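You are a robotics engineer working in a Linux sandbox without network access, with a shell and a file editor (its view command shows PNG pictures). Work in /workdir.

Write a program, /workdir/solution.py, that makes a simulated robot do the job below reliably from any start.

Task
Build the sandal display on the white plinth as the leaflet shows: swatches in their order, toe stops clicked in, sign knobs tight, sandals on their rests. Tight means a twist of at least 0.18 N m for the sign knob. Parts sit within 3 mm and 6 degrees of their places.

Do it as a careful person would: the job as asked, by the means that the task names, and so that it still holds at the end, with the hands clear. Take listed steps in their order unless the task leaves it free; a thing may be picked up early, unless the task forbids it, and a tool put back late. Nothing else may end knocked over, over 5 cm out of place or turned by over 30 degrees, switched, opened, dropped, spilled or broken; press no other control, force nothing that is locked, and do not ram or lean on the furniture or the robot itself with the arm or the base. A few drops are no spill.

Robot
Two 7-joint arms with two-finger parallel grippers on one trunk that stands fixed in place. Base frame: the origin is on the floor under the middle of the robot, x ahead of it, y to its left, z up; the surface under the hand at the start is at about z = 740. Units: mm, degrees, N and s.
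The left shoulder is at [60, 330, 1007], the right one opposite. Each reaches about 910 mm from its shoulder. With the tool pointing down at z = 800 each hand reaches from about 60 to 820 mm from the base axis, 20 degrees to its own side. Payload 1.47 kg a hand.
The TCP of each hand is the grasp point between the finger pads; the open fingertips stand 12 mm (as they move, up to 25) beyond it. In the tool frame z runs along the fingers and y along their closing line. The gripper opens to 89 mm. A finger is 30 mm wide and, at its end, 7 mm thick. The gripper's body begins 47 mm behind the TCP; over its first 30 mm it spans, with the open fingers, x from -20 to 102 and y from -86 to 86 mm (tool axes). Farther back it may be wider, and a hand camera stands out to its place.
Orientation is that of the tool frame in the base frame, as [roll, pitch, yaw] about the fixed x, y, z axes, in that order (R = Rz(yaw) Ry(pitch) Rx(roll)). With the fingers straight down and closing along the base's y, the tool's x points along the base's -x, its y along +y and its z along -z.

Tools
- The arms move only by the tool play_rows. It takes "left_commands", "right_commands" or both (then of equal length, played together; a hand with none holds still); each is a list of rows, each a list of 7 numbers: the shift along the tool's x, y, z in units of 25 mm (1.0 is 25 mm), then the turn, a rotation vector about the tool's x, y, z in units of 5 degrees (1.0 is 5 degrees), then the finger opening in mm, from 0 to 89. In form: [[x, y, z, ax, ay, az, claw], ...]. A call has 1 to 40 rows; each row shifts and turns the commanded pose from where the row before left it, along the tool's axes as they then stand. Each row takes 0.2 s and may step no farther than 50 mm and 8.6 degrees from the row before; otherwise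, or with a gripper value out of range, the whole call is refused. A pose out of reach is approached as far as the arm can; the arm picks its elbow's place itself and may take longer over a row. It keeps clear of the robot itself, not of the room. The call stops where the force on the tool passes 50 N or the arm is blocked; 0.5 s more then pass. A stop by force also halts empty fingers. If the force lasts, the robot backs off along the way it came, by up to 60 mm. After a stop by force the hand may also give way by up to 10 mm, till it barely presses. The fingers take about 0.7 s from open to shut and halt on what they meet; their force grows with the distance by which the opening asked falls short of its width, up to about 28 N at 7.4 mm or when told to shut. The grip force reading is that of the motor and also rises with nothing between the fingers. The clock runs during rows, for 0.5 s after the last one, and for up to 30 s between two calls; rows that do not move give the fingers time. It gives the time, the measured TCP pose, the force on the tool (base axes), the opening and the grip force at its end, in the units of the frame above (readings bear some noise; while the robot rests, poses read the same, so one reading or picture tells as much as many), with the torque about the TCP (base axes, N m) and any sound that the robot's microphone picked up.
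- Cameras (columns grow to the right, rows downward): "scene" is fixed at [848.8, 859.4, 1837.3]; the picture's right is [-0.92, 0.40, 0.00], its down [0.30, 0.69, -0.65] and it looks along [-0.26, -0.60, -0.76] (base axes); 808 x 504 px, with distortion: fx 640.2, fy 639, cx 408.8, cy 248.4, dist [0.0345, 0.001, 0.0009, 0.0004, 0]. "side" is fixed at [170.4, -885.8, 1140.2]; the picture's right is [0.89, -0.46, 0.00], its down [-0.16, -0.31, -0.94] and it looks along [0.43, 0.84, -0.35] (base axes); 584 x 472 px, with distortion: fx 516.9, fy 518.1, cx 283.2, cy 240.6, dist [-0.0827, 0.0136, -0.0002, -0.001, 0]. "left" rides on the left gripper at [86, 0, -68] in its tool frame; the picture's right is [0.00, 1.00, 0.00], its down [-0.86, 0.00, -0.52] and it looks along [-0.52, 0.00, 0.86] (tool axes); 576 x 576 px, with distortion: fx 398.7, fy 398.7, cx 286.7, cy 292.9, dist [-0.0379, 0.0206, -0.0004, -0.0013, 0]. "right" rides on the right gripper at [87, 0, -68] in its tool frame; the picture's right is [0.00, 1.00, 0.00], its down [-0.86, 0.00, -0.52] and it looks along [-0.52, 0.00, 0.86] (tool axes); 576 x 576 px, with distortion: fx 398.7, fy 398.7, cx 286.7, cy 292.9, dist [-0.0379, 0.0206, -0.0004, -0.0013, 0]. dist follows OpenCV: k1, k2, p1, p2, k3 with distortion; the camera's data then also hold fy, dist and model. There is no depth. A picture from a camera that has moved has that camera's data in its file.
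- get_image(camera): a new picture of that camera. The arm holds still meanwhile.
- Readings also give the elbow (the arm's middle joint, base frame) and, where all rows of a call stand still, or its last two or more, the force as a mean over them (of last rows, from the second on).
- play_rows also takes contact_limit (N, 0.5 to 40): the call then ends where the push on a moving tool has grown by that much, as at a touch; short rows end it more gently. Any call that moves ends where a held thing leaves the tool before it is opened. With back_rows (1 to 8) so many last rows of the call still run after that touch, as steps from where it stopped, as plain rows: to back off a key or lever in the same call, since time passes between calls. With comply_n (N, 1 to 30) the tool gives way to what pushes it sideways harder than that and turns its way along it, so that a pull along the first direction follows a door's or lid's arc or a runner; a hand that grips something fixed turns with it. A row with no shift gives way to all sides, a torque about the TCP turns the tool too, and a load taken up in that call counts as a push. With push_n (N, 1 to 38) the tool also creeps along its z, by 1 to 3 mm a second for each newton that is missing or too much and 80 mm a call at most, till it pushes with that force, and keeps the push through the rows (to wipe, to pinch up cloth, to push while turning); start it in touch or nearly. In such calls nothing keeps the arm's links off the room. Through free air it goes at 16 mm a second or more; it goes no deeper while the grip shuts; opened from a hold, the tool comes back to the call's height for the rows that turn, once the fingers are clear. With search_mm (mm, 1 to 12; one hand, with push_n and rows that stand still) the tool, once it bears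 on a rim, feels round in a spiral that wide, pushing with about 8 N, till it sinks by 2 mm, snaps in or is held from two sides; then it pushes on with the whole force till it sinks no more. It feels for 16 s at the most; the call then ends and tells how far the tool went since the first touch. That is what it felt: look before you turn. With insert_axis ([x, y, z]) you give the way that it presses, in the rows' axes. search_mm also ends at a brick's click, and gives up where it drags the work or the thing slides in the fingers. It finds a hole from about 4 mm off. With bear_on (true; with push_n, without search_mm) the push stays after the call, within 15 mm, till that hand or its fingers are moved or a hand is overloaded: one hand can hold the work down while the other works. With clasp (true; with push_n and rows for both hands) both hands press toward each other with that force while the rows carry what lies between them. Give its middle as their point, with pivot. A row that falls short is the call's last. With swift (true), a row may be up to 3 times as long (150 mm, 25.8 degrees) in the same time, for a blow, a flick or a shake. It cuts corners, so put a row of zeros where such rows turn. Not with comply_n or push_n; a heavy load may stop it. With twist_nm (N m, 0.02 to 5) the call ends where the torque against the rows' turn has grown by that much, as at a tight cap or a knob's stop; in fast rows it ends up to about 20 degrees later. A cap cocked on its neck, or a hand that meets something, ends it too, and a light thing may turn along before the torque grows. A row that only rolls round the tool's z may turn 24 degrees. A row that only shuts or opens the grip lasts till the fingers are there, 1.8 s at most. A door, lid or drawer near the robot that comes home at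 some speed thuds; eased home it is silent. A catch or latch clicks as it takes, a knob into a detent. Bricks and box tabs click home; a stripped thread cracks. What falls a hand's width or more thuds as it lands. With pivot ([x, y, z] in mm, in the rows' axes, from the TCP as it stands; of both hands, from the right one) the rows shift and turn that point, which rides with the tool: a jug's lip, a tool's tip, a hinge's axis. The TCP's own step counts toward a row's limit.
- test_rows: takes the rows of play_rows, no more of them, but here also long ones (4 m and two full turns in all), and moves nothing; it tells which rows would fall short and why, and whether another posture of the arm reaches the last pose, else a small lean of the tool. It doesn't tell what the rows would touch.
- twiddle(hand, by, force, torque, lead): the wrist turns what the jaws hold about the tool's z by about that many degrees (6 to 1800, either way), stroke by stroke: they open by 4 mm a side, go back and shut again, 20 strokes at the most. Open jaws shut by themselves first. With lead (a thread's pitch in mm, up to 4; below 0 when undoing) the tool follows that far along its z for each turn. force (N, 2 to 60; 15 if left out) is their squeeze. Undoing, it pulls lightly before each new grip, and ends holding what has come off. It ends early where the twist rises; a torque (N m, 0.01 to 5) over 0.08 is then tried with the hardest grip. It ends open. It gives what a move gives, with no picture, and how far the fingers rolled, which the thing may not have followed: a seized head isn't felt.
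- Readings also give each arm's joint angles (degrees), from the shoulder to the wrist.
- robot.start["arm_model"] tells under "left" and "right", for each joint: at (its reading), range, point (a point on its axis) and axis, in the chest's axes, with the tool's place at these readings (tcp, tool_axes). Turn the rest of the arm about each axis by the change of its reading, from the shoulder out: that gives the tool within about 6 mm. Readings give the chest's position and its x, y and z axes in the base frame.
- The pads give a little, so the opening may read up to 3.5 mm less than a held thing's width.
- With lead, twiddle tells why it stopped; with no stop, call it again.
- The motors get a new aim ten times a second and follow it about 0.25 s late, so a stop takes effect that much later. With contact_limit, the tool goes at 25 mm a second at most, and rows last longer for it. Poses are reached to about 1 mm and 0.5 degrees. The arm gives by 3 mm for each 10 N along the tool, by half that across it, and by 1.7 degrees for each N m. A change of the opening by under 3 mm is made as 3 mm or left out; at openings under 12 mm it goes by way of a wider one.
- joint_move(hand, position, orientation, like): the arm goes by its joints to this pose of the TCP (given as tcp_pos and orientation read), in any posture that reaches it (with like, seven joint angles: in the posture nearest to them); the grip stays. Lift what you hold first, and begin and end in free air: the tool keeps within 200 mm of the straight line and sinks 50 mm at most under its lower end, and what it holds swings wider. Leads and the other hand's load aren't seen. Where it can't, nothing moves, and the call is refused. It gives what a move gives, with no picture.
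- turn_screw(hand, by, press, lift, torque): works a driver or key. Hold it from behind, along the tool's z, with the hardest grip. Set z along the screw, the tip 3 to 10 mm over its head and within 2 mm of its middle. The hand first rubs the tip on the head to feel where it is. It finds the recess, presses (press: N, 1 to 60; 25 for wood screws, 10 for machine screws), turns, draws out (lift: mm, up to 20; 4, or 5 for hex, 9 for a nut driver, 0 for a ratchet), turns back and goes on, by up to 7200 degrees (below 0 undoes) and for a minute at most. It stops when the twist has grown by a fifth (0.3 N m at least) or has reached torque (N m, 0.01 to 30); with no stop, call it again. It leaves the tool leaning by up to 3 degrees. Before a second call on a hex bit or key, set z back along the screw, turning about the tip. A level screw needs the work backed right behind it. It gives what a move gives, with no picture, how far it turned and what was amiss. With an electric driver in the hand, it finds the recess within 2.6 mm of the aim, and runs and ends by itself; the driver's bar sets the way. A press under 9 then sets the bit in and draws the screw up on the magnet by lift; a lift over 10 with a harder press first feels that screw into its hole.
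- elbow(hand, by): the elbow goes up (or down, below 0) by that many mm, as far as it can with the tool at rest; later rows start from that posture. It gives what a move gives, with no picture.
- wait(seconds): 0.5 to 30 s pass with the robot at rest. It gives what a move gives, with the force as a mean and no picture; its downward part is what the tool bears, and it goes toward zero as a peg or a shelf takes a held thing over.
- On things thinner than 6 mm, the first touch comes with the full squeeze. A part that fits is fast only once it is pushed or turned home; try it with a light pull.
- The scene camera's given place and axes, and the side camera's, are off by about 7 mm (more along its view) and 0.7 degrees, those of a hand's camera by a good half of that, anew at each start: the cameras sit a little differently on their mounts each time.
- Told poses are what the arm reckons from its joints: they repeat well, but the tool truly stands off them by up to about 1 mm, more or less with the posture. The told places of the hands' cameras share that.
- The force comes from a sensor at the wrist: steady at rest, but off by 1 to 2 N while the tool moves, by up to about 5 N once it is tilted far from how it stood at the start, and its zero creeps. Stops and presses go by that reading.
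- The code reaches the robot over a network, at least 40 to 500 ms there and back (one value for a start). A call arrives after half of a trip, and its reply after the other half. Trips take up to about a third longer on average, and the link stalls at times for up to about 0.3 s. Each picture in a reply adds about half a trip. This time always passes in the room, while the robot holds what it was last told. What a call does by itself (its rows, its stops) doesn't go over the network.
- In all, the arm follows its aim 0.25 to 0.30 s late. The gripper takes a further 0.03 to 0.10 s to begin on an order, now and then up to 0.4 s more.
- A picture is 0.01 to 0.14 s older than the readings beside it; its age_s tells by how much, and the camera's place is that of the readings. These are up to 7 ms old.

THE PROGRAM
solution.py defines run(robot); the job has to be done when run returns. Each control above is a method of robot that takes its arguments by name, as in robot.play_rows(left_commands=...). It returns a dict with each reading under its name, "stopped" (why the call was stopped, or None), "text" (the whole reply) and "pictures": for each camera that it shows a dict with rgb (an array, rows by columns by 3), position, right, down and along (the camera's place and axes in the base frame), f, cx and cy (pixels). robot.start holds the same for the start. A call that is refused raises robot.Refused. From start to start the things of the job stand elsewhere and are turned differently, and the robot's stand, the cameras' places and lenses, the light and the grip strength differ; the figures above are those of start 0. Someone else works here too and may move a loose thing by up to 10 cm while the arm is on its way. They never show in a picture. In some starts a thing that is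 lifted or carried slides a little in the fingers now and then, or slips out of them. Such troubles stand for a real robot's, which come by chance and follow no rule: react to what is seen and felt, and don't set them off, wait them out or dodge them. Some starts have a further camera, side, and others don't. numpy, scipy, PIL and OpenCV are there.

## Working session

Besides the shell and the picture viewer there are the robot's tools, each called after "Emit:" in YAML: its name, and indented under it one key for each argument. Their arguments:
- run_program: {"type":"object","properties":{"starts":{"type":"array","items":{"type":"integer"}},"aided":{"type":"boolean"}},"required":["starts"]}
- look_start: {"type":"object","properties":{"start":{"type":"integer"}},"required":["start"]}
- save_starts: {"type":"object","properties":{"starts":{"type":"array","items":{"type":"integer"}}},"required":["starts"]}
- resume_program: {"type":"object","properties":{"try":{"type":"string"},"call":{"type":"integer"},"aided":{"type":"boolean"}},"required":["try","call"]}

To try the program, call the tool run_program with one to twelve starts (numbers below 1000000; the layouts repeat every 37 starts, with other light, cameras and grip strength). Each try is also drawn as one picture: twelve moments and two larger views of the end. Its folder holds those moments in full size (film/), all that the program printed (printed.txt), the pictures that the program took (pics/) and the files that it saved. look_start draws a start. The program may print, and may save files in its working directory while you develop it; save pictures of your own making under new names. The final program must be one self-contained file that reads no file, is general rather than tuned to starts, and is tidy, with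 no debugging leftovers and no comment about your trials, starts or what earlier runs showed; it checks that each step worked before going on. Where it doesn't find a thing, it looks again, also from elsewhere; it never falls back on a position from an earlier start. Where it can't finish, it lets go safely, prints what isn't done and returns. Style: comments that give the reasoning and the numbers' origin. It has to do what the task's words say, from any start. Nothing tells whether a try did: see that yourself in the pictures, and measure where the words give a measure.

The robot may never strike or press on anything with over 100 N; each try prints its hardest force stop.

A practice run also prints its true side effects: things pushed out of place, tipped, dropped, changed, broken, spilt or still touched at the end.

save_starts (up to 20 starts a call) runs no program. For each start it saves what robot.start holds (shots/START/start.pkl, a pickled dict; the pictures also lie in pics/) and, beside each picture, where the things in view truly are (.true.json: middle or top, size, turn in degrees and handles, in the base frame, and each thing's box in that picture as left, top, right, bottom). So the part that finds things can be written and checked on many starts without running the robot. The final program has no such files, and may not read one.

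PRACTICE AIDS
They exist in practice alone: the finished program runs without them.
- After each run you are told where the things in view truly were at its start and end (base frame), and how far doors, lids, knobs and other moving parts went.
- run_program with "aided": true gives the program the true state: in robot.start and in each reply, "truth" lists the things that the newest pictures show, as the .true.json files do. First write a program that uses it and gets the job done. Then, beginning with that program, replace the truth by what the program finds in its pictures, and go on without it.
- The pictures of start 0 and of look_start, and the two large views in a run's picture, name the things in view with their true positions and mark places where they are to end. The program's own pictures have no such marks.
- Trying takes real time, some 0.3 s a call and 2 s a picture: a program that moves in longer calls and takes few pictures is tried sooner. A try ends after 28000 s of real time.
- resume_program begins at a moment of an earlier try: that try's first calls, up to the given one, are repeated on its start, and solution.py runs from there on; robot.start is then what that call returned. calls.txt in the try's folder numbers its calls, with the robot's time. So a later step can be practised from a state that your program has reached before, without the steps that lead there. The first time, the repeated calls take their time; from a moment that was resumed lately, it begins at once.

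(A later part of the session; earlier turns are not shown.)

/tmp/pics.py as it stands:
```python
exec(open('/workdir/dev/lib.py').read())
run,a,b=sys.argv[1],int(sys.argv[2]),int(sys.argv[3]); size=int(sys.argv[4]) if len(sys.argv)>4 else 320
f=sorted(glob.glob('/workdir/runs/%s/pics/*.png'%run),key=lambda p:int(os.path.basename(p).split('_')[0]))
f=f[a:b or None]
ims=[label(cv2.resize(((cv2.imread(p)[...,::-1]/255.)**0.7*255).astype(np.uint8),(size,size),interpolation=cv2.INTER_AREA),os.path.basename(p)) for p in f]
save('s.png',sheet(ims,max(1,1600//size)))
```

```bash
cd /workdir; cat src/h_bench.py
```

```text
# ----------------------------------------------------------------------------------------------
# The bench: what is known to stand where, and how to look at it.
# ----------------------------------------------------------------------------------------------

TABLE_HEIGHT = 740.0                   # as the task states it
WHOLE_TABLE = ((-210, 345), (-600, 500))


class Bench:
    def __init__(self, robot):
        self.link = Link(robot)
        self.arms = self.left, self.right = [Arm(self.link, name, self.surroundings) for name in ('left', 'right')]
        self.plinth, self.fixtures = plinth_shape(), fixture_boxes()
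        self.kit = None
        self.parts = []
        self.dice = np.random.default_rng(0)
        # Till they are seen, the leaflet may be anywhere behind the board, and the parts anywhere on it.
        self.leaflet = box((0, 250), (-280, 390), (-20, 330), pose((220, 0, -20), spin(Y * 30)))
        self.unseen = np.vstack([box((-220, 300), (-500, 500), (-40, 50)),
                                 box((-60, 100), (380, 440), (0, 195)), box((-60, 100), (-440, -380), (0, 195))])

    def other(self, arm):
        return self.right if arm is self.left else self.left

    def nearer(self, point):
        """The arm for a place; the one that is already at work keeps it if the place is near the middle."""
        return min(self.arms, key=lambda arm: np.linalg.norm(point - arm.shoulder) + 60 * self.parked(arm))

    def things(self, without=()):
        """Boxes of all that stands on the table."""
        boxes = [moved(self.fixtures, self.kit)]
        boxes += [part.boxes() for part in self.parts if part.pose is not None and part not in without]
        return np.vstack(boxes)

    def surroundings(self, without=()):
        if self.kit is None:
            return box((200, 1500), (-1500, 1500), (0, TABLE_HEIGHT + 215))
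        # Other people's things begin 80 mm beyond the board's right edge: small cubes, then taller ones.
        zones = np.vstack([self.leaflet, self.unseen, box((105, 290), (-700, -517), (-40, 3)),
                           box((-300, 600), (-1200, -700), (-40, 200))])
        boxes = [self.things(without), moved(zones, self.kit)]
        # A fallen part may stand in a seat again, or lean on something near the place of its fall.
        for part in self.parts:
            boxes += [moved(part.shape.boxes, T) for T in part.seats]
            if part.seats and part.pose is None:
                half, foot = 0.6 * part.shape.size.max(), (*part.lost_at[:2], self.kit[2, 3])
                boxes.append(box((-half, half), (-half, half), (-40, half), pose(foot)))
        return np.vstack(boxes)

    def obstacles(self, arm, without=()):
        return np.vstack([self.surroundings(without), grown(self.other(arm).own_boxes(), 10)])

    def way_to(self, arm, T, opening=None, tries=0):
        start, obstacles, hand = arm.stance(), self.obstacles(arm), arm.hand()
        for goal in arm.stances(T):
            ends = start, goal, hand, hand if opening is None else hand_boxes(opening), obstacles
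            way = arm.route(*ends) or arm.detour(*ends, tries)
            if way and arm.reaches(way):
                return way
        return None

    def go(self, arm, T, opening=None):
        way = self.way_to(arm, T, opening, 1000)
        if not way:
            self.unwind(arm)
            way = self.way_to(arm, T, opening, 2000)
        if not way:
            raise Trouble(f'the {arm.name} arm finds no free way')
        arm.follow(way, opening)

    def unwind(self, arm):
        """To an easy posture, high over the arm's own side, from which most ways are open."""
        here, way = arm.stance(), None
        for out, up in ((430, 60), (380, 130), (480, 0)):
            place = arm.shoulder + out * unit((here.p - arm.shoulder) * (1, 1, 0)) + Z * up
            heading = arm.bearing(place) + np.clip(here.heading - arm.bearing(here.p), -90, 90)
            way = way or self.way_to(arm, pose(place, tool_axes(heading)), tries=600)
        if way:
            arm.follow(way)
        if not way or arm.twisted():
            arm.untwist(self.obstacles(arm))

    def berth_of(self, arm):
        """Out to its own side and high up, where the other arm has the whole plinth."""
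        return arm.shoulder + (250, arm.side * 260, 90)

    def parked(self, arm):
        return np.linalg.norm(arm.tool()[:3, 3] - self.berth_of(arm)) < 30

    def park(self, arm):
        place = self.berth_of(arm)
        for _ in range(3):
            here = arm.stance()
            roll = np.clip(here.heading - arm.bearing(here.p), -120, 120)
            for turn in (roll, 0, -roll):
                way = not self.parked(arm) and self.way_to(arm, pose(place, tool_axes(arm.bearing(place) + turn)))
                if way:
                    arm.follow(way)
            if self.parked(arm):
                if arm.twisted():
                    arm.untwist(self.obstacles(arm))
                return
            self.unwind(arm)
        raise Trouble(f'the {arm.name} arm finds no way aside')

    def use(self, arm):
        """Give an arm the whole table, unless a part is being passed from hand to hand."""
        if not self.other(arm).part:
            self.park(self.other(arm))
            if arm.twisted() and not arm.part:
                self.park(arm)
        return arm

    def discounted(self, views, without=()):
        """The views, made to pass over the edges of all that is known."""
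        things = [(part.shape, part.pose) for part in self.parts if part.pose is not None and part not in without]
        known = [moved(boxes, self.kit) for boxes in (self.fixtures[1:], TABLE_TOP, self.leaflet)]
        return [view.discounted(things, *known) for view in views]

    def snap(self, arm):
        view = arm.view()
        view.others = self.other(arm).own_boxes()
        keep(view, arm, self)  #DEV
        return view

    def look(self, arm, points, distance, prefer=None, without=(), leans=(-20, 0, 20, 40)):
        """A picture of some points from about that distance.

        prefer(sight, tools) gives further costs, in seconds, for the lines of sight on offer."""
        points = np.atleast_2d(points)
        middle = (points.min(0) + points.max(0)) / 2
        rolls, leans, scales = np.reshape(np.meshgrid(np.arange(-165, 166, 22), leans, (1, 1.25, 1.6, 2)), (3, -1))
        axes = tool_axes(arm.bearing(middle) + rolls, leans)
        sight = axes @ CAMERA[:3, 2]
        tools = pose(middle - sight * (distance * scales)[:, None] - axes @ CAMERA[:3, 3], axes)
        gaps, strain = arm.room(tools, hand_boxes(WIDE_OPEN), self.obstacles(arm))
        cost = 4 * strain + 12 * (scales - 1) + np.where(gaps < 13, np.inf, 0)
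        cost += prefer(sight, tools) if prefer else 0
        here, things = arm.stance(), self.other(arm).own_boxes()
        if self.kit is not None:
            things = np.vstack([things, grown(self.things(without), -1)])
        for k in np.nonzero(np.isfinite(cost))[0]:
            eye = apply(tools[k], CAMERA[:3, 3])
            cost[k] += 25 * np.mean(ray_lengths(eye, points - eye, things) < 1)
            cost[k] += 0.6 * here.seconds_to(Stance.near(tools[k], arm.bearing(middle) + rolls[k]))
        for attempt in range(16):
            k = cost.argmin()
            way = np.isfinite(cost[k]) and self.way_to(arm, tools[k], WIDE_OPEN)
            if way:
                arm.follow(way, WIDE_OPEN)
                return self.snap(arm)
            cost += 6 * (np.linalg.norm(spin_of(axes[k].T @ axes), axis=1) < 30)
            cost[k] = np.inf
            if attempt == 7:
                self.unwind(arm)
        raise Trouble(f'the {arm.name} arm finds no place to look from')

    def find_kit(self):
        """Find the plinth, learn from it how the hands' cameras truly sit, and survey the board."""
        height = TABLE_HEIGHT - TABLE_Z
        first = [View(self.link.robot.start['pictures'][arm.name], arm.told(), arm.width(), arm.seat)
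                 for arm in self.arms]
        kit = find_plinth(self.plinth, first, height)
        for arm, x in ((self.left, 500), (self.right, 500), (self.left, 650), (self.right, 400)):
            if kit is None:
                first.append(self.look(self.use(arm), (x, 60 * arm.side, height), 480, leans=(10, 25, 40)))
                kit = find_plinth(self.plinth, first[::-1], height)
        if kit is None:
            raise Trouble('the plinth was not found')
        self.kit, views, touches = kit, [], []
        for arm in self.arms:
            self.use(arm)
            rolls = np.array([-140, -70, 0, 70, 140])
            if arm.stance().heading > arm.bearing(kit[:3, 3]):
                rolls = rolls[::-1]
            own = [self.look_at_plinth(arm, (0, 0, 0), 330, *turn) for turn in zip(rolls, (10, 45, -5, 40, 15))]
            arm.seat.white = white_of(own, self.kit)
            self.kit, found = calibrate(self.plinth, self.kit, own, self.fixtures, False)
            if np.median(found) < 0.4:
                raise Trouble(f'the {arm.name} camera does not show the plinth well enough')
            touches.append(self.touch_plinth(arm))
            # Pictures from as close as at work tell a camera's shift from its turn.
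            own += [self.look_at_plinth(arm, (x, 110 * arm.side, 0), 190, roll, 10)
                    for x, roll in ((110, 60), (-100, -60))]
            views += self.survey(arm) + own
        self.kit[2, 3] = np.mean(touches)
        for arm, touch in zip(self.arms, touches):
            arm.seat.offset[2] = self.kit[2, 3] - touch
        for view in views:
            view.update()
        # The survey sees the plinth from far aside, which tells its turn from that of the cameras.
        for _ in range(2):
            self.kit = calibrate(self.plinth, self.kit, views, self.fixtures, True)[0]
        log('kit', self.kit[:3, 3], round(yaw_of(self.kit), 2), touches, [arm.seat.offset for arm in self.arms])  #DEV
        return views

    def look_at_plinth(self, arm, spot, distance, roll, lean):
        point = apply(self.kit, spot)
        wanted = tool_axes(arm.bearing(point) + roll, lean)
        return self.look(arm, point, distance, leans=(-5, 10, 25, 45), prefer=lambda sight, tools: (
            np.linalg.norm(spin_of(wanted.T @ tools[:, :3, :3]), axis=1)))

    def touch_plinth(self, arm):
        """The height of the plinth's top as this arm reckons it, by a light touch of the fingertips."""
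        spot, opening = apply(self.kit, (-70, 0, 0)), 40.0
        here = arm.stance()
        heading = arm.bearing(spot) + np.clip(here.heading - arm.bearing(here.p), -120, 120)
        self.go(arm, pose(spot + Z * 110, tool_axes(heading)), opening)
        arm.straight_to(pose(spot + Z * (fingertip(opening) + 10), tool_axes(heading)))
        if not arm.shift(Z * -22, mm=1.5, contact_limit=3)['stopped']:
            raise Trouble('the plinth is not where it was seen')
        height = arm.told()[2, 3] - fingertip(arm.width())
        arm.shift(Z * 100)
        return height

    def survey(self, arm):
        """Four pictures of the arm's half of the board, each slanted another way."""
        views = []
        for x, y, slant in ((-130, 370, (0.15, -0.1)), (-40, 330, (-0.3, 0.35)),
                            (70, 340, (0.35, 0.3)), (170, 330, (0, -0.1))):
            wanted = unit((slant[0], slant[1] * arm.side, -1))
            views.append(self.look(arm, apply(self.kit, (x, y * arm.side, BOARD_Z)), 400, leans=(0, 15, 30, 45),
                                   prefer=lambda sight, tools: 0.4 * angle(sight, wanted)))
        return views

    def read_leaflet(self):
        """Find where the leaflet stands, and read the swatches' order, far to near, from its plan."""
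        shape, views = leaflet_shape(), []

        def facing(sight, tools):
            return 0.5 * angle(sight, (0.8, 0, -0.6))

        for arm, y in ((self.right, 0), (self.left, 60), (self.right, -80)):
            views.append(self.look(self.use(arm), apply(self.kit, (300, y, 70)), 400, facing, leans=(-40, -25, -10)))
            # Its long lines tell distance and turn wherever it stands sideways; that is scanned next.
            starts = [self.kit @ pose((x, 0, TABLE_Z + 3), spin(Z * yaw))
                      for x in range(205, 311, 15) for yaw in range(-12, 13, 4)]
            T = best_fit(shape, starts, views, (), ON_SURFACE, (12, 7, 3))[0]
            starts = [T @ pose(Y * aside) for aside in range(-240, 241, 6)]
            T = best_fit(shape, starts, views, (), ON_SURFACE, (5, 3))[0]
            T, share, _ = fit(shape, T, views, (), (9, 9, 2, 1, 2, 5), (6, 4, 3, 2, 2))
            log('leaflet', (inverse(self.kit) @ T)[:3, 3], yaw_of(T), share)  #DEV
            if share > 0.5:
                self.leaflet = grown(moved(shape.boxes, inverse(self.kit) @ T), 5)
                view = self.look(arm, apply(T, on_leaflet(0.77, 0.15)), 200, facing, leans=(-40, -25, -10, 5))
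                order = swatch_order(view, fit(shape, T, [view], (), (2, 2, 1, 0.3, 0.3, 0.3), (6, 4, 3, 2, 2))[0])
                if order:
                    return order
        raise Trouble('the leaflet could not be read')

    def spot(self, parts, views):
        """Give those of the parts a pose that the views show at a place not taken by another."""
        offers, things = [], self.things()
        for shape in {part.shape for part in parts}:
            alike = [part for part in parts if part.shape is shape]
            count = 8 if alike[0].colour == 'black' else 2 + len(alike)
            seen = sightings(alike[0], views, self.kit, things, WHOLE_TABLE, count)
            offers += [(share, T, shape) for share, T in seen]
        for share, T, shape in sorted(offers, key=lambda offer: -offer[0]):
            waiting = [part for part in parts if part.shape is shape and part.pose is None]
            if waiting and share > 0.3 and self.vacant(shape, T):
                waiting[0].pose, waiting[0].sure = T, False
                log('spot', waiting[0].name, share, self.where(waiting[0]))  #DEV

    def where(self, part):  #DEV
        return apply(inverse(self.kit), part.middle()).round(1), round(part.tilt(), 1), round(yaw_of(part.pose), 1), truth_error(part)  #DEV

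    def vacant(self, shape, T):
        others = [part.boxes() for part in self.parts if part.pose is not None]
        return not others or clearance(grown(moved(shape.boxes, T), -5)[None], np.vstack(others))[0] > 0

    def searches(self, part):
        """Ever wider searches, as pictures and the area to scan: round the place of loss, then the whole table."""
        if part.lost_at is not None:
            x, y, _ = apply(inverse(self.kit), part.lost_at)
            point, views = apply(self.kit, (x, y, BOARD_Z)), []
            for distance in (380, 300):
                for _ in range(3):
                    views.append(self.look(self.use(self.nearer(point)), point, distance, from_new_side(views, 40),
                                           leans=(-15, 0, 15, 30, 45)))
                yield views, ((x - 240, x + 240), (y - 240, y + 240))
        for arm in sorted(self.arms, key=self.parked):
            for y in (330, 90):
                views = []
                for x in (-110, 190, -50, 130, 40):
                    views.append(self.look(self.use(arm), apply(self.kit, (x, y * arm.side, BOARD_Z)), 400,
                                           from_new_side(views, 35), leans=(-15, 0, 15, 30, 45)))
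                yield views, (WHOLE_TABLE[0], (y * arm.side - 260, y * arm.side + 260))

    def confirm(self, part, view, doubt=STANDING, more=0.0):
        """Whether a picture shows the part about where it is thought to be; if so, refine its pose.

        One picture tells little along its line of sight, so the part's height is mostly kept."""
        T, share, length = fit(part.shape, part.pose, [view], self.things([part]), doubt, (12, 8, 5, 3, 2, 2))
        log('confirm', part.name, share, length, (T - part.pose)[:3, 3], spin_of(T[:3, :3] @ part.pose[:3, :3].T))  #DEV
        show(part, T, view, self, 'confirm %.2f' % share)  #DEV
        if share < part.proof + more or length < 60:
            return False
        part.pose = T
        return True

    def close_look(self, part, views):
        arm = self.use(self.nearer(part.middle()))
        views.append(self.look(arm, *framing(part.shape, part.pose), from_new_side(views, 45), [part]))

    def examine(self, part):
        """Close pictures from several sides tell the part's pose, and that it is this part.

        The dark parts are told apart here: a place that shows another one is handed over to it."""
        views, x, y = [], *apply(inverse(self.kit), part.middle())[:2]
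        reach = 45 + part.shape.size.max() / 2
        area = ((x - reach, x + reach), (y - reach, y + reach))
        dark = [other for other in self.parts if other.colour == part.colour == 'black']
        rivals = {other.shape: other for other in dark if not other.sure}
        self.close_look(part, views)
        for _ in range(4):
            self.close_look(part, views)
            near = [other for other in dark
                    if other.pose is not None and np.linalg.norm(other.middle() - part.middle()) < 20]
            things = self.things(near + [part])
            if not part.colour and part.tilt() > 10:           # or the edge of a rack might pass for it
                views = self.discounted(views, [part])
            T, share, length = fit(part.shape, part.pose, views, things, (8, 8, 3, 6, 6, 8))
            offers = [(share * min(1.0, length / 200) + 0.02, T, part)]
            if part.colour and (share < 0.5 or not part.sure):
                for kind in {**rivals, part.shape: part}.values():
                    offers += [(share, T, kind) for share, T in sightings(kind, views, self.kit, things, area, 2)
                               if np.linalg.norm(apply(T, kind.shape.middle) - part.middle()) < 30]
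            share, T, kind = max(offers, key=lambda offer: offer[0])
            log('examine', part.name, [(k.name, round(s, 2), round(angle(P[:3, 2], Z))) for s, P, k in offers])  #DEV
            for view in views[-2:]: show(kind, T, view, self, 'examine %.2f' % share)  #DEV
            if share < kind.proof:
                if len(views) < 3:
                    continue
                return False
            if kind is not part:
                self.hand_over(kind.shape, T)
                return False
            if part.sure or not part.doubles:
                break
            poses = [T] + [T @ double for double in part.doubles]
            # Parts come upright unless they have toppled, so that pose needs less proof.
            scores = [part.evidence(P, views, things) + 25 * (P[2, 2] > 0.8) for P in poses]
            part.pose = T = fit(part.shape, poses[np.argmax(scores)], views, things, reaches=(4, 3, 2, 2))[0]
            log('doubles', np.round(scores))  #DEV
            if np.diff(np.sort(scores))[-1] > 22:
                break
        # Pictures tell heights least well: a part that seems to reach just into the floor stands on it.
        x, y, z = apply(inverse(self.kit) @ T, part.shape.vertices).T
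        under = (floor_height(x, y) - z).max()
        part.pose, part.sure, part.seats = levelled(shifted(T, Z * under * (0 < under < 2.5)), part), True, []
        log('located', part.name, self.where(part))  #DEV
        return True

    def hand_over(self, shape, T):
        """One of the parts of this shape that has not been seen from close by is at T."""
        unsure = [part for part in self.parts if part.shape is shape and not part.sure]
        if unsure:
            part = min(unsure, key=lambda p: 0 if p.pose is None else np.linalg.norm((p.pose - T)[:3, 3]))
            part.pose = T

    def locate(self, part):
        """Make sure where a part is: by a close look where it is thought to be, or else by a search."""
        if part.pose is not None:
            if self.examine(part):
                return
            part.lose(part.middle(), [part.pose] * bool(part.tilt() < 10 and not part.stands))
        self.check_plinth()                    # a search has to know which edges are accounted for
        for views, area in self.searches(part):
            things, count = self.things(), 6 if part.colour == 'black' else 3
            offers = sightings(part, self.discounted(views), self.kit, things, area, count, fallen=True)
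            offers += [fit(part.shape, seat, views, things, 2 * STANDING)[1::-1] for seat in part.seats]
            offers.sort(key=lambda offer: -offer[0])
            log('search', part.name, [(round(share, 2), apply(inverse(self.kit) @ T, part.shape.middle).round()) for share, T in offers[:4]])  #DEV
            tried = []
            for share, T in offers:
                point = apply(T, part.shape.middle)
                new = all(np.linalg.norm(point - other) > part.shape.size.max() / 2 for other in tried)
                if new and len(tried) < 3 and share > 0.27 and self.vacant(part.shape, T):
                    tried.append(point)
                    part.pose = T
                    if self.examine(part):
                        return
                    part.pose = None
        raise Lost(f'the {part.name} was not found')

    def check_plinth(self):
        """The board is loose. If it has been pushed, all that stands on it has gone along."""
        views, arm = [], self.use(min(self.arms, key=self.parked))
        for _ in range(2):
            views.append(self.look(arm, self.kit[:3, 3], 380, from_new_side(views, 40), leans=(0, 15, 30, 45)))
        things = self.things()[FLOORS:]
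        starts = [self.kit] + [T for T in [find_plinth(self.plinth, views, self.kit[2, 3])] if T is not None]
        T, share, _ = best_fit(self.plinth, starts, views, things, ON_SURFACE, (16, 10, 5, 3, 2, 2))
        motion = T @ inverse(self.kit)
        log('plinth', round(share, 2), (T - self.kit)[:3, 3], round(yaw_of(motion), 2))  #DEV
        if share > max(0.3, 0.08 + fit(self.plinth, self.kit, views, things, (0.1,) * 6, (2,))[1]) and (
                np.linalg.norm((T - self.kit)[:3, 3]) > 1.5 or abs(yaw_of(motion)) > 0.5):
            for part in self.parts:
                if part.pose is not None and floor_height(*apply(inverse(self.kit), part.middle())[:2]) > TABLE_Z:
                    part.pose = motion @ part.pose
                part.seats = [motion @ seat for seat in part.seats]
            self.leaflet = moved(self.leaflet, inverse(T) @ self.kit)
            self.kit[:] = T                    # in place, so that every Place on the plinth goes along


def swatch_order(view, leaflet):
    """The colours of the five dots in the leaflet's plan, or None if they are not clear.

    Only the dots' differences from their mean count, so cast, exposure and blur drop out."""
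    dots = apply(leaflet, on_leaflet(0.7225, np.linspace(0.1937, 0.0567, 5)))
    seen, known = (np.log(rgb + 6) - np.log(rgb + 6).mean(0) for rgb in (
        view.sample(view.picture(), view.project(dots)[None])[0], np.array(list(PRINTED.values()), float)))
    order = linear_sum_assignment(-seen @ known.T)[1]
    likeness = np.corrcoef(seen.ravel(), known[order].ravel())[0, 1]
    log('order', order, likeness)  #DEV
    return [list(PRINTED)[k] for k in order] if likeness > 0.85 and view.shows(dots).all() else None


def framing(shape, T):
    """Points spread over a part, and the distance from which it fits well into a picture."""
    return apply(T, shape.middle + np.vstack([np.eye(3), -np.eye(3)]) * shape.size * 0.3), 150 + 0.65 * shape.size.max()


def from_new_side(views, degrees):
    """A preference for lines of sight that are steep, yet that far from all earlier ones."""
    def prefer(sight, tools):
        short = sum(np.maximum(degrees - angle(sight, view.camera[:3, 2]), 0) for view in views)
        return 0.4 * short + 0.08 * np.maximum(angle(sight, -Z) - (35 if views else 0), 0)
    return prefer


def levelled(T, part):
    """A round part that lies or leans, turned about its own axis so that its y is level."""
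    if part.turns < 24 or angle(T[:3, 2], Z) < 4:
        return T
    return T @ pose(R=spin(Z * np.degrees(np.arctan2(T[2, 1], T[2, 0]))))
```

```bash
cd /workdir; python /tmp/pics.py 040_start332 73 97 260
```

```text
(no output)
```

View /workdir/v/s.png

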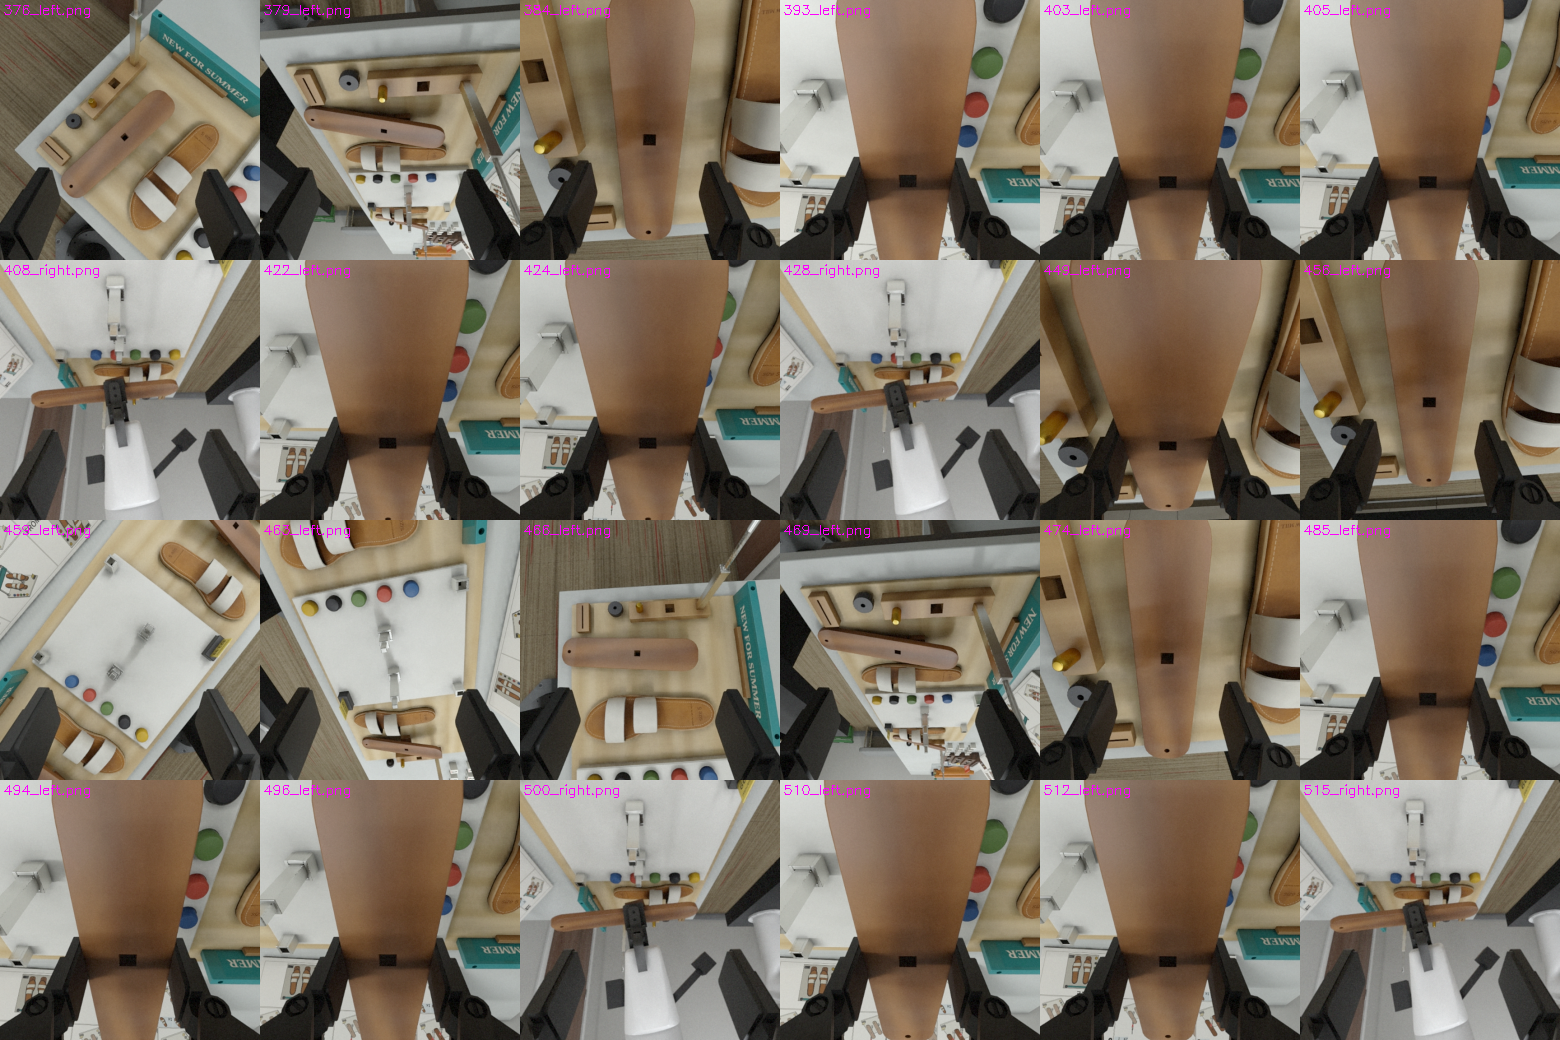

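```bash
cd /workdir; cat src/f_parts.py
```

```text
# ----------------------------------------------------------------------------------------------
# The parts: how each can lie, how it can be gripped, and how it is found.
# ----------------------------------------------------------------------------------------------


class Grip:
    """A tool pose in a part's frame, the width between the pads, and a cost in seconds.

    A rough grip does not hold the part square, so it serves only to fetch it, as it lies, to a better place."""

    def __init__(self, tool, width, cost, rough=False):
        self.tool, self.width, self.cost, self.rough = tool, width, cost, rough


def grips(width, patch, tips, angles, frame=np.eye(4), cost=0.0):
    """Grips that close along a frame's y on a patch, given by its half width along x and its range along z.

    tips are the x and the z that the middle of the fingertips' edge may have. At angle 0 the
    fingers come down the frame's z. Only what lies 2 mm inside the pads' rim counts as held."""
    x, z = np.meshgrid(np.linspace(-patch[0], patch[0], 9), np.linspace(*patch[1], 25))
    points, out = np.c_[x.ravel(), np.zeros(x.size), z.ravel()], []
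    for turn, x, z in itertools.product(angles, *tips):
        axes = tool_axes(0, turn)
        across, _, along = ((points - (x, 0, z)) @ axes).T
        share = np.mean((np.abs(across) < 13) & (along < -2) & (along > -36))
        if share > 0.11:
            tool = frame @ pose((x, 0, z) - fingertip(width) * axes[:, 2], axes)
            out.append(Grip(tool, width, cost + 0.08 * abs(turn) + 0.15 * abs(x) + 3 * max(0.45 / share - 1, 0) ** 2))
    return out


def both_ways(width, patch, tips, angles, frame, cost=0.0):
    """The same grips with the camera on either side."""
    return [grip for turn in (0, 180)
            for grip in grips(width, patch, tips, angles, frame @ pose(R=spin(Z * turn)), cost)]


def clear_grips(holds, shape):
    """Those of some equally wide grips to which the hand can come without running into the part itself."""
    tools, hand = np.array([grip.tool for grip in holds]), hand_boxes(holds[0].width + 6)
    gaps = np.min([clearance(moved(hand, backed(tools, mm)), shape.boxes) for mm in (0, 20)], axis=0)
    return [grip for grip, gap in zip(holds, gaps) if gap > 0.5]


def flipped(shape, turn):
    """The motion that turns a part about the middle of its main box."""
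    return turned(np.eye(4), spin(turn), shape.boxes[0, 0])


class Part:
    def __init__(self, name, shape, colour, holds, lies, turns=1, doubles=(), proof=0.38):
        """lies are the turns that lay it down from upright. It is alike in so many turns about
        its z (24 stands for a round part), and nearly alike when turned into one of its doubles.
        It counts as seen where the pictures bear out the share proof of its edges."""
        self.name, self.shape, self.colour, self.turns, self.proof = name, shape, colour, turns, proof
        holds = [grip for width in {grip.width for grip in holds}
                 for grip in clear_grips([grip for grip in holds if grip.width == width], shape)]
        self.grips, self.rough_grips = ([grip for grip in holds if grip.rough == rough] for rough in (False, True))
        self.lies = [spin(turn) for turn in lies]
        self.doubles = [flipped(shape, turn) for turn in doubles]
        self.stands = shape.size.max() < 60 and shape.size.min() > 17      # by itself, on a flat top
        self.straight = shape.boxes[0, 1].max() > 25                       # has long, straight edges
        self.play = (1.5, 1.5, 0.1, 0.1, 0.1, 1)       # how far it may be shifted and turned in its seat
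        self.pose = None
        self.sure = False                      # whether it has been seen there from close by
        self.missed = 0                        # how often the last look before a grip has not shown it
        self.lost_at = None                    # where to begin a search
        self.seats = []                        # poses that it may have slid back into when it fell

    def boxes(self):
        return moved(self.shape.boxes, self.pose)

    def middle(self):
        return apply(self.pose, self.shape.middle)

    def alike(self):
        return pose(R=spin(np.arange(self.turns)[:, None] * Z * 360 / self.turns))

    def miss(self, target):
        """How far it is from a pose: mm at its middle, and degrees."""
        off = np.linalg.norm(self.middle() - apply(target, self.shape.middle))
        if self.turns == 24:
            return off, angle(self.pose[:3, 2], target[:3, 2])
        return off, np.linalg.norm(spin_of((inverse(self.pose) @ target @ self.alike())[:, :3, :3]), axis=1).min()

    def tilt(self):
        return angle(self.pose[:3, 2], Z)

    def lose(self, at, seats=()):
        self.pose, self.sure, self.lost_at, self.seats = None, False, at, list(seats)

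    def evidence(self, T, views, obstacles):
        """Pixels of edge that speak for a pose, less those that are missing.

        Each view is fitted by itself, so that the cameras' own small errors do not count."""
        total = 0.0
        for view in views:
            own = fit(self.shape, T, [view], obstacles, (2, 2, 2, 4, 4, 4), (4, 3, 2, 2))[0]
            match = Match(self.shape, own, view, grown(obstacles, -0.8), 2)
            total += match.support(width=0.7) - 0.35 * match.length.sum()
            if self.name == 'sign':
                total += 500 * lettering(own, view, obstacles)
        return total


def lettering(T, view, obstacles):
    """Correlation of the sign's face with the ink of its words, which both faces bear alike.

    The digits tell how much ink the line of words has in each of 80 columns, 2.5 mm apart."""
    ink = np.array(list('16545627844326645652002863237524736857620155563773353666459636664694496443795862'), float)
    face = np.sign(apply(inverse(T), view.eye)[0])
    y, z = np.meshgrid(np.linspace(-98.75, 98.75, len(ink)) * face, np.arange(20, 37, 2))
    points = apply(T, np.stack([np.full(y.shape, 7 * face), y, z], -1))
    shown = view.shows(points[4], obstacles)
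    if shown.sum() < 40 or abs(unit(view.eye - points[4, 40]) @ T[:3, 0]) < 0.3:
        return 0.0
    return np.corrcoef(view.sample(view.picture(), view.project(points))[..., 0].mean(0)[shown], ink[shown])[0, 1]


UP, OVER = (0, 0, 0), (0, 180, 0)
ACROSS = pose(R=spin(Z * 90))
SLANTS = (0, 10, -10, 20, -20, 30, -30, 38, -38, 45, -45, 55, -55)
ALL_ROUND = SLANTS + (180,) + tuple(way * turn for turn in (5, 15, 70, 90, 102, 112, 125, 135, 145) for way in (1, -1))
OFF_CENTRE = (0, 6, -6, 10.5, -10.5)


def rolled(diameter, top):
    """Rough grips for a round part so close to a pole that the hand must lean past it sideways.

    The lower fingertip meets its side 8 mm up, clear of the floor, and the other pad its upper rim."""
    holds = []
    for roll, lean, x in itertools.product((10, -10, 15, -15, 20, -20), (0, 5, -5, 10, -10, 20, -20), OFF_CENTRE):
        axes = tool_axes(0, lean, roll)
        lower = axes[:, 1] * -np.sign(axes[2, 1])
        width = diameter * abs(lower[1]) - (top - 8) * lower[2]
        tips = (x, np.sign(lower[1]) * diameter / 2, 8) - lower * width / 2
        holds.append(Grip(pose(tips - fingertip(width) * axes[:, 2], axes), round(2 * width) / 2,
                          10 + 0.3 * abs(roll) + 0.15 * abs(x), rough=True))
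    return holds


def askew(shape, leans):
    """Rough grips for a round part that lies close to something: the pads take it at any angle to its axis."""
    radius, holds = shape.size[0] / 2, []
    for turn, lean in itertools.product((20, -20, 40, -40, 65, -65, 90), leans):
        frame = pose(shape.middle, spin(Y * -90) @ spin(Z * turn))
        width = np.ceil(np.ptp(apply(inverse(frame), shape.vertices)[:, 1]) + 0.5)
        tips = (0, 7, -7), np.add((2, 4.5), 15 * abs(np.sin(np.radians(lean))) - radius)
        holds += both_ways(width, (6, (-radius / 2, radius / 2)), tips, (lean,), frame, 12)
    return [Grip(grip.tool, grip.width, grip.cost, rough=True) for grip in holds]


def swatch(colour):
    shape, side = swatch_shape(colour), (0, (1.3, 19.5))
    holds = grips(26, side, (OFF_CENTRE, (6, 10, 12.7, 14.5)), ALL_ROUND)
    holds += rolled(26, 19.5) + askew(shape, (0, 20, -20, 38, -38))
    return Part(f'{colour} swatch', shape, colour, holds, [UP, (0, 27, 0), (0, 90, 0)], 24, [OVER])


def holder():
    patch, tips = (12, (0, 26)), (OFF_CENTRE, (6, 10.5, 13, 17))
    holds = grips(24, patch, tips, ALL_ROUND, ACROSS) + grips(50, patch, tips, ALL_ROUND, cost=1.5)
    holds += [grip for turn in (0, 180) for grip in both_ways(
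        26, (13, (-12, 12)), ((0,), (-8, -3)), SLANTS[:9], pose((0, 0, 13), spin(Z * turn) @ spin(Y * 90)) @ ACROSS, 6)]
    return Part('ticket holder', holder_shape(), 'black', holds, [UP, (0, 90, 0), (90, 0, 0)], 2,
                [(0, 90, 0), (0, 180, 0), (0, 270, 0)])


def ticket():
    holds = both_ways(2, (13, (28, 42)), ((0,), (26,)), SLANTS[:7], ACROSS)
    return Part('ticket', ticket_shape(), 'yellow', holds, [(0, 90, 0)])


def from_the_floor(width, patch, heights, angles):
    """Grips for a bar that lies on its side: the fingertips' lower corner stops 2 mm short of the floor."""
    return [grip for turn, side in itertools.product(angles, (1, -1)) for grip in grips(
        width, patch, ((side * (width / 2 - 2 - 15 * abs(np.cos(np.radians(turn)))),), heights), (side * turn,))]


def crosswise(width, heights):
    return [grip for z in heights for grip in from_the_floor(width, (width / 2, (z - 10, z + 10)), (z,), (90, 78, 102))]


def post(name, height):
    patch = (8, (height - 20, height))
    holds = grips(16, patch, ((0, 5, -5), (height - 20, height - 14)), SLANTS)
    holds += from_the_floor(16, patch, (height - 20, height - 14), (45, 55, 65, 72))
    holds += crosswise(16, (5, height / 2, height - 5))
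    return Part(name, post_shape(height), None, holds, [(0, 90, 0)], 4, [OVER])


def rest(name):
    """It is taken across its plate; on its side by the plate's faces, and on its back by the boss."""
    holds = [grip for x, cost in ((7, 0), (-20, 2), (30, 2), (-55, 8), (62, 8)) for grip in both_ways(
        54, (13, (-8, 0)), ((0,), (-11,)), SLANTS[:9], pose((x, 0, rest_top(x))), cost)]
    for x, roll in itertools.product((-80, -40, 40, 75), (90, -90)):
        frame = pose((x, 0, rest_top(x) - 4), spin(Y * -REST_SLOPE) @ spin(X * roll))
        holds += both_ways(8, (13, (10, 27)), ((0,), (6,)), SLANTS[:7], frame, 12)
    for frame in (pose(R=spin(OVER)), pose(R=spin(OVER)) @ ACROSS):
        holds += both_ways(31, (13, (-14, 0)), ((0,), (-12,)), SLANTS[:7], frame, 12)
    return Part(name, rest_shape(), 'brown', holds, [(0, -1, 0), (0, 20, 0), (90, 0, 0), (-90, 0, 0), (0, 189, 0)])


def stop(name):
    side = (0, (0, 20))
    holds = grips(12.7, side, ((0, 3, -3, 6, -6), (7, 11, 13)), SLANTS) + askew(stop_shape(), (0,))
    holds += from_the_floor(12.7, side, (0, 2, 4, 6, 9, 14, 17), (38, 45, 55, 65, 78, 90))
    return Part(name, stop_shape(), 'brass', holds, [(0, 90, 0)], 24, [OVER], proof=0.46)


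def pole(name):
    holds = [grip for z, cost in ((110, 0), (85, 2), (60, 6)) for grip in grips(
        12, (6, (z, z + 20)), ((0, 3, -3, 6, -6), (z,)), SLANTS[5:] + (65, -65), cost=cost)]
    holds += [grip for z in (110, 85) for grip in from_the_floor(12, (6, (z + 4, z + 20)), (z,), (45, 55, 65))]
    return Part(name, pole_shape(), None, holds + crosswise(12, (10, 40, 70, 100, 124)), [(0, 90, 0)], 4, [OVER])


def sign():
    """It is taken by its faces, or by its long edges where it lies flat."""
    holds = []
    for y in (0, 25, -25, 50, -50, 75, -75):
        holds += grips(14, (13, (34, 56)), ((0,), (32, 38, 44)), SLANTS + (50, -50, 62, -62), pose((0, y, 0)) @ ACROSS,
                       (y / 30) ** 2)
        holds += both_ways(56, (13, (-7, 7)), ((0,), (-4, 0)), SLANTS[:9], pose((0, y, 28), spin(Y * 90)) @ ACROSS,
                           15 + (y / 30) ** 2)
    return Part('sign', sign_shape(), 'teal', holds, [UP, (0, 90, 0)], 2, [OVER])


def knob(name):
    holds = grips(27, (0, (6, 18)), (OFF_CENTRE, (5, 8, 11, 13)), ALL_ROUND)
    holds += rolled(27, 18) + askew(knob_shape(), (0, 20, -20, 38, -38))
    return Part(name, knob_shape(), 'black', holds, [UP, (0, 45, 0), (0, 90, 0), OVER], 24, [OVER])


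def sandal(name, side):
    holds = both_ways(51, (13, (0, 14)), ((0,), (3, 7)), SLANTS[:9], sandal_waist(side))
    return Part(name, sandal_shape(side), 'tan', holds, [UP])


def guesses(part, views, kit, area, count, heights):
    """Resting poses, at these heights over the table, whose footprints cover the part's colour in the views."""
    cell = 3.0
    x, y = np.meshgrid(np.arange(*area[0], cell), np.arange(*area[1], cell), indexing='ij')
    floor, found = floor_height(x, y), []
    compact = part.shape.size.max() < 60
    for lie, height in itertools.product(part.lies, heights):
        body = (corners(part.shape.boxes).reshape(-1, 3) - part.shape.middle) @ lie.T
        points = apply(kit, np.stack([x, y, floor + height - body[:, 2].min()], -1))
        votes, seen = np.zeros(x.shape, np.float32), np.full(x.shape, 0.3, np.float32)
        for view in views:
            shown = view.shows(points.reshape(-1, 3)).reshape(x.shape)
            votes += view.sample(view.colour(part.colour), view.project(points)) * shown
            seen += shown
        votes /= seen
        for yaw in range(0, 360 // part.turns if abs(lie[2, 2]) > 0.999 else 360, 45 if compact else 10):
            reach = int(np.linalg.norm(body[:, :2], axis=1).max() / cell) + 5
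            outline = (body @ spin(Z * yaw).T)[:, 1::-1] / cell + reach
            inside = np.zeros((2 * reach + 1,) * 2, np.uint8)
            cv2.fillConvexPoly(inside, cv2.convexHull(outline.round().astype(np.int32)), 1)
            around = cv2.dilate(inside, np.ones((7, 7))) - inside
            kernel = inside / inside.sum() - 0.6 * around / around.sum()
            score = cv2.filter2D(votes, -1, kernel, borderType=cv2.BORDER_CONSTANT)
            for _ in range(count):
                i, j = np.unravel_index(score.argmax(), score.shape)
                at_middle = pose(points[i, j], kit[:3, :3] @ spin(Z * yaw) @ lie)
                found.append((score[i, j], at_middle @ pose(-part.shape.middle)))
                score[np.hypot(x - x[i, j], y - y[i, j]) < 28] = 0
    found.sort(key=lambda entry: -entry[0])
    return [T for score, T in found[:(250 if compact else 14) * count] if score > max(0.1, 0.35 * found[0][0])]


def straight_edges(views, colour, shortest, longest):
    """The two ends of each straight edge in space that at least three of the views agree on."""
    finder, rays, found = cv2.createLineSegmentDetector(), [], [np.zeros((0, 2, 3))]
    for view in views:
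        images = [view.rgb[..., 0], view.rgb[..., 2]] + ([view.colour(colour) * 90] if colour else [])
        ends = [finder.detect(image.astype(np.uint8))[0] for image in images]
        ends = np.vstack([lines for lines in ends if lines is not None]).reshape(-1, 2, 2)
        ends = ends[(np.linalg.norm(ends[:, 0] - ends[:, 1], axis=1) > 18)
                    & (view.sample(view.news, np.linspace(ends[:, 0], ends[:, 1], 9)).mean(0) > 0.5)]
        rays.append(view.rays(ends).reshape(-1, 2, 3))

    def overlap(ends, view, segments):
        """How much of each edge and each segment coincide along the segment, as the view has them."""
        toward = unit(ends - view.eye) - segments[:, None, 0]
        along = segments[:, 1] - segments[:, 0]
        shares = (toward * along[:, None]).sum(-1) / (along ** 2).sum(1)[:, None]
        low, high = shares.min(-1), shares.max(-1)
        return (np.minimum(high, 1) - np.maximum(low, 0)) / (np.maximum(high, 1) - np.minimum(low, 0))

    planes = [unit(np.cross(ends[:, 0], ends[:, 1])) for ends in rays]
    for a, b in itertools.combinations(range(len(views)), 2):
        depth = ((views[b].eye - views[a].eye) @ planes[b].T)[:, None] / np.einsum('nek,mk->nme', rays[a], planes[b])
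        ends = views[a].eye + depth[..., None] * rays[a][:, None]
        length = np.linalg.norm(ends[..., 0, :] - ends[..., 1, :], axis=-1)
        ends = ends[(length > shortest) & (length < longest) & (depth.min(-1) > 60) & (depth.max(-1) < 800)
                    & (np.abs(planes[a] @ planes[b].T) < 0.99) & (overlap(ends, views[b], rays[b]) > 0.45)]
        agreed = np.zeros(len(ends), bool)
        for c in set(range(len(views))) - {a, b}:
            off = np.abs(unit(ends - views[c].eye) @ planes[c].T).max(1) * views[c].focal[0]
            agreed |= ((off < 6) & (overlap(ends[:, None], views[c], rays[c]) > 0.25)).any(1)
        found.append(ends[agreed])
    return np.vstack(found)


def poses_on_edges(part, views, kit, area):
    """Poses, however tilted, that lay a long edge of the part's main box on a straight edge in the views."""
    middle, half, *axes = part.shape.boxes[0]
    frame = pose(middle, np.roll(axes, 2 - half.argmax(), axis=0).T)           # its z runs along the long edges
    across, length = np.roll(half, 2 - half.argmax())[:2], 2 * half.max()
    edges = straight_edges(views, part.colour, 0.35 * length, 1.15 * length)
    x, y, z = apply(inverse(kit), edges.mean(1)).T
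    edges = edges[(x > area[0][0]) & (x < area[0][1]) & (y > area[1][0]) & (y < area[1][1]) & (z < 200)]
    along = np.vstack([edges[:, 1] - edges[:, 0], edges[:, 0] - edges[:, 1]])
    level = unit(np.cross(Z, along) + 1e-6 * Y)
    lines = pose(np.tile(edges.mean(1), (2, 1)), np.stack([np.cross(level, unit(along)), level, unit(along)], -1))
    spare = np.maximum(length - np.linalg.norm(along, axis=1), 0)[:, None] / 2 * Z
    return np.concatenate([lines @ pose(R=spin(Z * roll)) @ pose((*(across * corner), 0) + end * spare) @ inverse(frame)
                           for roll in range(0, 360 // part.turns, 30) for end in (1, -1)
                           for corner in itertools.product((1, -1), repeat=2)])


def poses_on_end(kit, area):
    """A bar that drops foot first may stay standing anywhere."""
    x, y, yaw = np.mgrid[area[0][0]:area[0][1]:4, area[1][0]:area[1][1]:4, 0:90:30].reshape(3, -1)
    return kit @ pose(np.c_[x, y, floor_height(x, y)], spin(yaw[:, None] * Z))


def likeliest(part, poses, views, obstacles):
    """Of many poses, a few distinct ones whose edges run most like the pictures' edges there."""
    shape, score = part.shape, np.zeros(len(poses))
    points, steps = (values[shape.sharp][::max(1, shape.sharp.sum() // 70)] for values in (shape.points, shape.steps))
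    for view in views:
        blue = np.log(view.picture()[..., 2] + 20)
        gx, gy = cv2.Sobel(blue, -1, 1, 0), cv2.Sobel(blue, -1, 0, 1)
        # Directions at twice their angle, so that an edge counts alike whichever side is the brighter.
        grain = np.dstack([gy * gy - gx * gx, -2 * gx * gy]) / (np.hypot(gx, gy) + 0.3)[..., None] ** 2
        grain = cv2.GaussianBlur(grain, (0, 0), 2) * (view.news * view.open)[..., None]
        grain[[0, -1]] = grain[:, [0, -1]] = 0
        for at in range(0, len(poses), 3000):
            some = poses[at:at + 3000]
            here, ahead, inner = (view.project(p @ np.swapaxes(some[:, :3, :3], 1, 2) + some[:, None, :3, 3])
                                  for p in (points, points + steps, 0.7 * points + 0.3 * shape.middle))
            u, v = np.moveaxis(unit(ahead - here), -1, 0)
            score[at:at + 3000] += (view.sample(grain, here) * np.dstack([u * u - v * v, 2 * u * v])).sum(2).mean(1)
            if part.colour:
                score[at:at + 3000] += 0.5 * view.sample(view.colour(part.colour), inner).mean(1)
    poses, kept = poses[np.argsort(-score)[:6000]], []
    poses = poses[clearance(moved(grown(shape.boxes, -4), poses), obstacles, 1) > 0]
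    while len(poses) and len(kept) < 45:
        kept.append(poses[0])
        apart = (poses - poses[0])[:, :3] @ np.c_[shape.vertices, np.ones(len(shape.vertices))].T
        poses = poses[np.abs(apart).max((1, 2)) > 7]
    return kept


def sightings(part, views, kit, obstacles, area, count, fallen=False):
    """Distinct places where the part may be, as (share of its edges found, pose), the best first.

    A fallen part may lean on anything; that search needs discounted views."""
    def fitted(T, reaches):
        point = apply(T, part.shape.middle)
        near = sorted((view for view in views if view.shows(point[None])[0]),
                      key=lambda view: np.linalg.norm(view.eye - point))[:4]
        if not near:
            return 0.0, T
        scale = max(1.0, 350 / np.linalg.norm(near[0].eye - point))
        T, share, length = fit(part.shape, T, near, obstacles, ANY_POSE if fallen else (20, 20, 3, 12, 12, 20),
                               (scale * reaches[0],) + reaches)
        # Little of an outline proves little, and nothing stands in the table or hangs in the air.
        low = apply(inverse(kit) @ T, part.shape.vertices)
        over = (low[:, 2] - floor_height(low[:, 0], low[:, 1])).min()
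        share *= min(1.0, length / 200) * ramp(over, -12, -3) * (1.0 if fallen else ramp(over, 45, 25))
        if fallen:
            share *= ramp(clearance(moved(part.shape.boxes, T)[None], obstacles)[0], 14, 6)
            share *= ramp(np.mean([view.shows(apply(T, part.shape.points)).mean() for view in near]), 0.3, 0.7)
        return share, T

    def distinct(entries, each):
        kept = []
        for share, T in sorted(entries, key=lambda entry: -entry[0]):
            point = apply(T, part.shape.middle)
            there = sum(np.linalg.norm(apply(other, part.shape.middle) - point) < 15 for _, other in kept)
            if share > 0.15 and there < each:
                kept.append((share, T))
        return kept

    poses = guesses(part, views, kit, area, count, (0, 18, 36) if fallen else (0,)) if part.colour else []
    if fallen and part.straight:
        poses += likeliest(part, poses_on_edges(part, views, kit, area), views, obstacles)
        if not part.colour:
            poses += likeliest(part, poses_on_end(kit, area), views, obstacles)[:15]
    rough = distinct([fitted(T, (7, 3)) for T in poses], 4)
    # It may also stand tilted, with one side on the board's edge.
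    tilted = [shifted(turned(T, spin(tilt), apply(T, part.shape.middle)), 4 * Z)
              for _, T in rough[:4 * count] for tilt in ring(18, 0, count=4)]
    rough = distinct(rough + [fitted(T, (7, 3)) for T in tilted], 4)
    return distinct([fitted(T, (3, 2, 2)) for _, T in rough[:6 * count]], 1)
```

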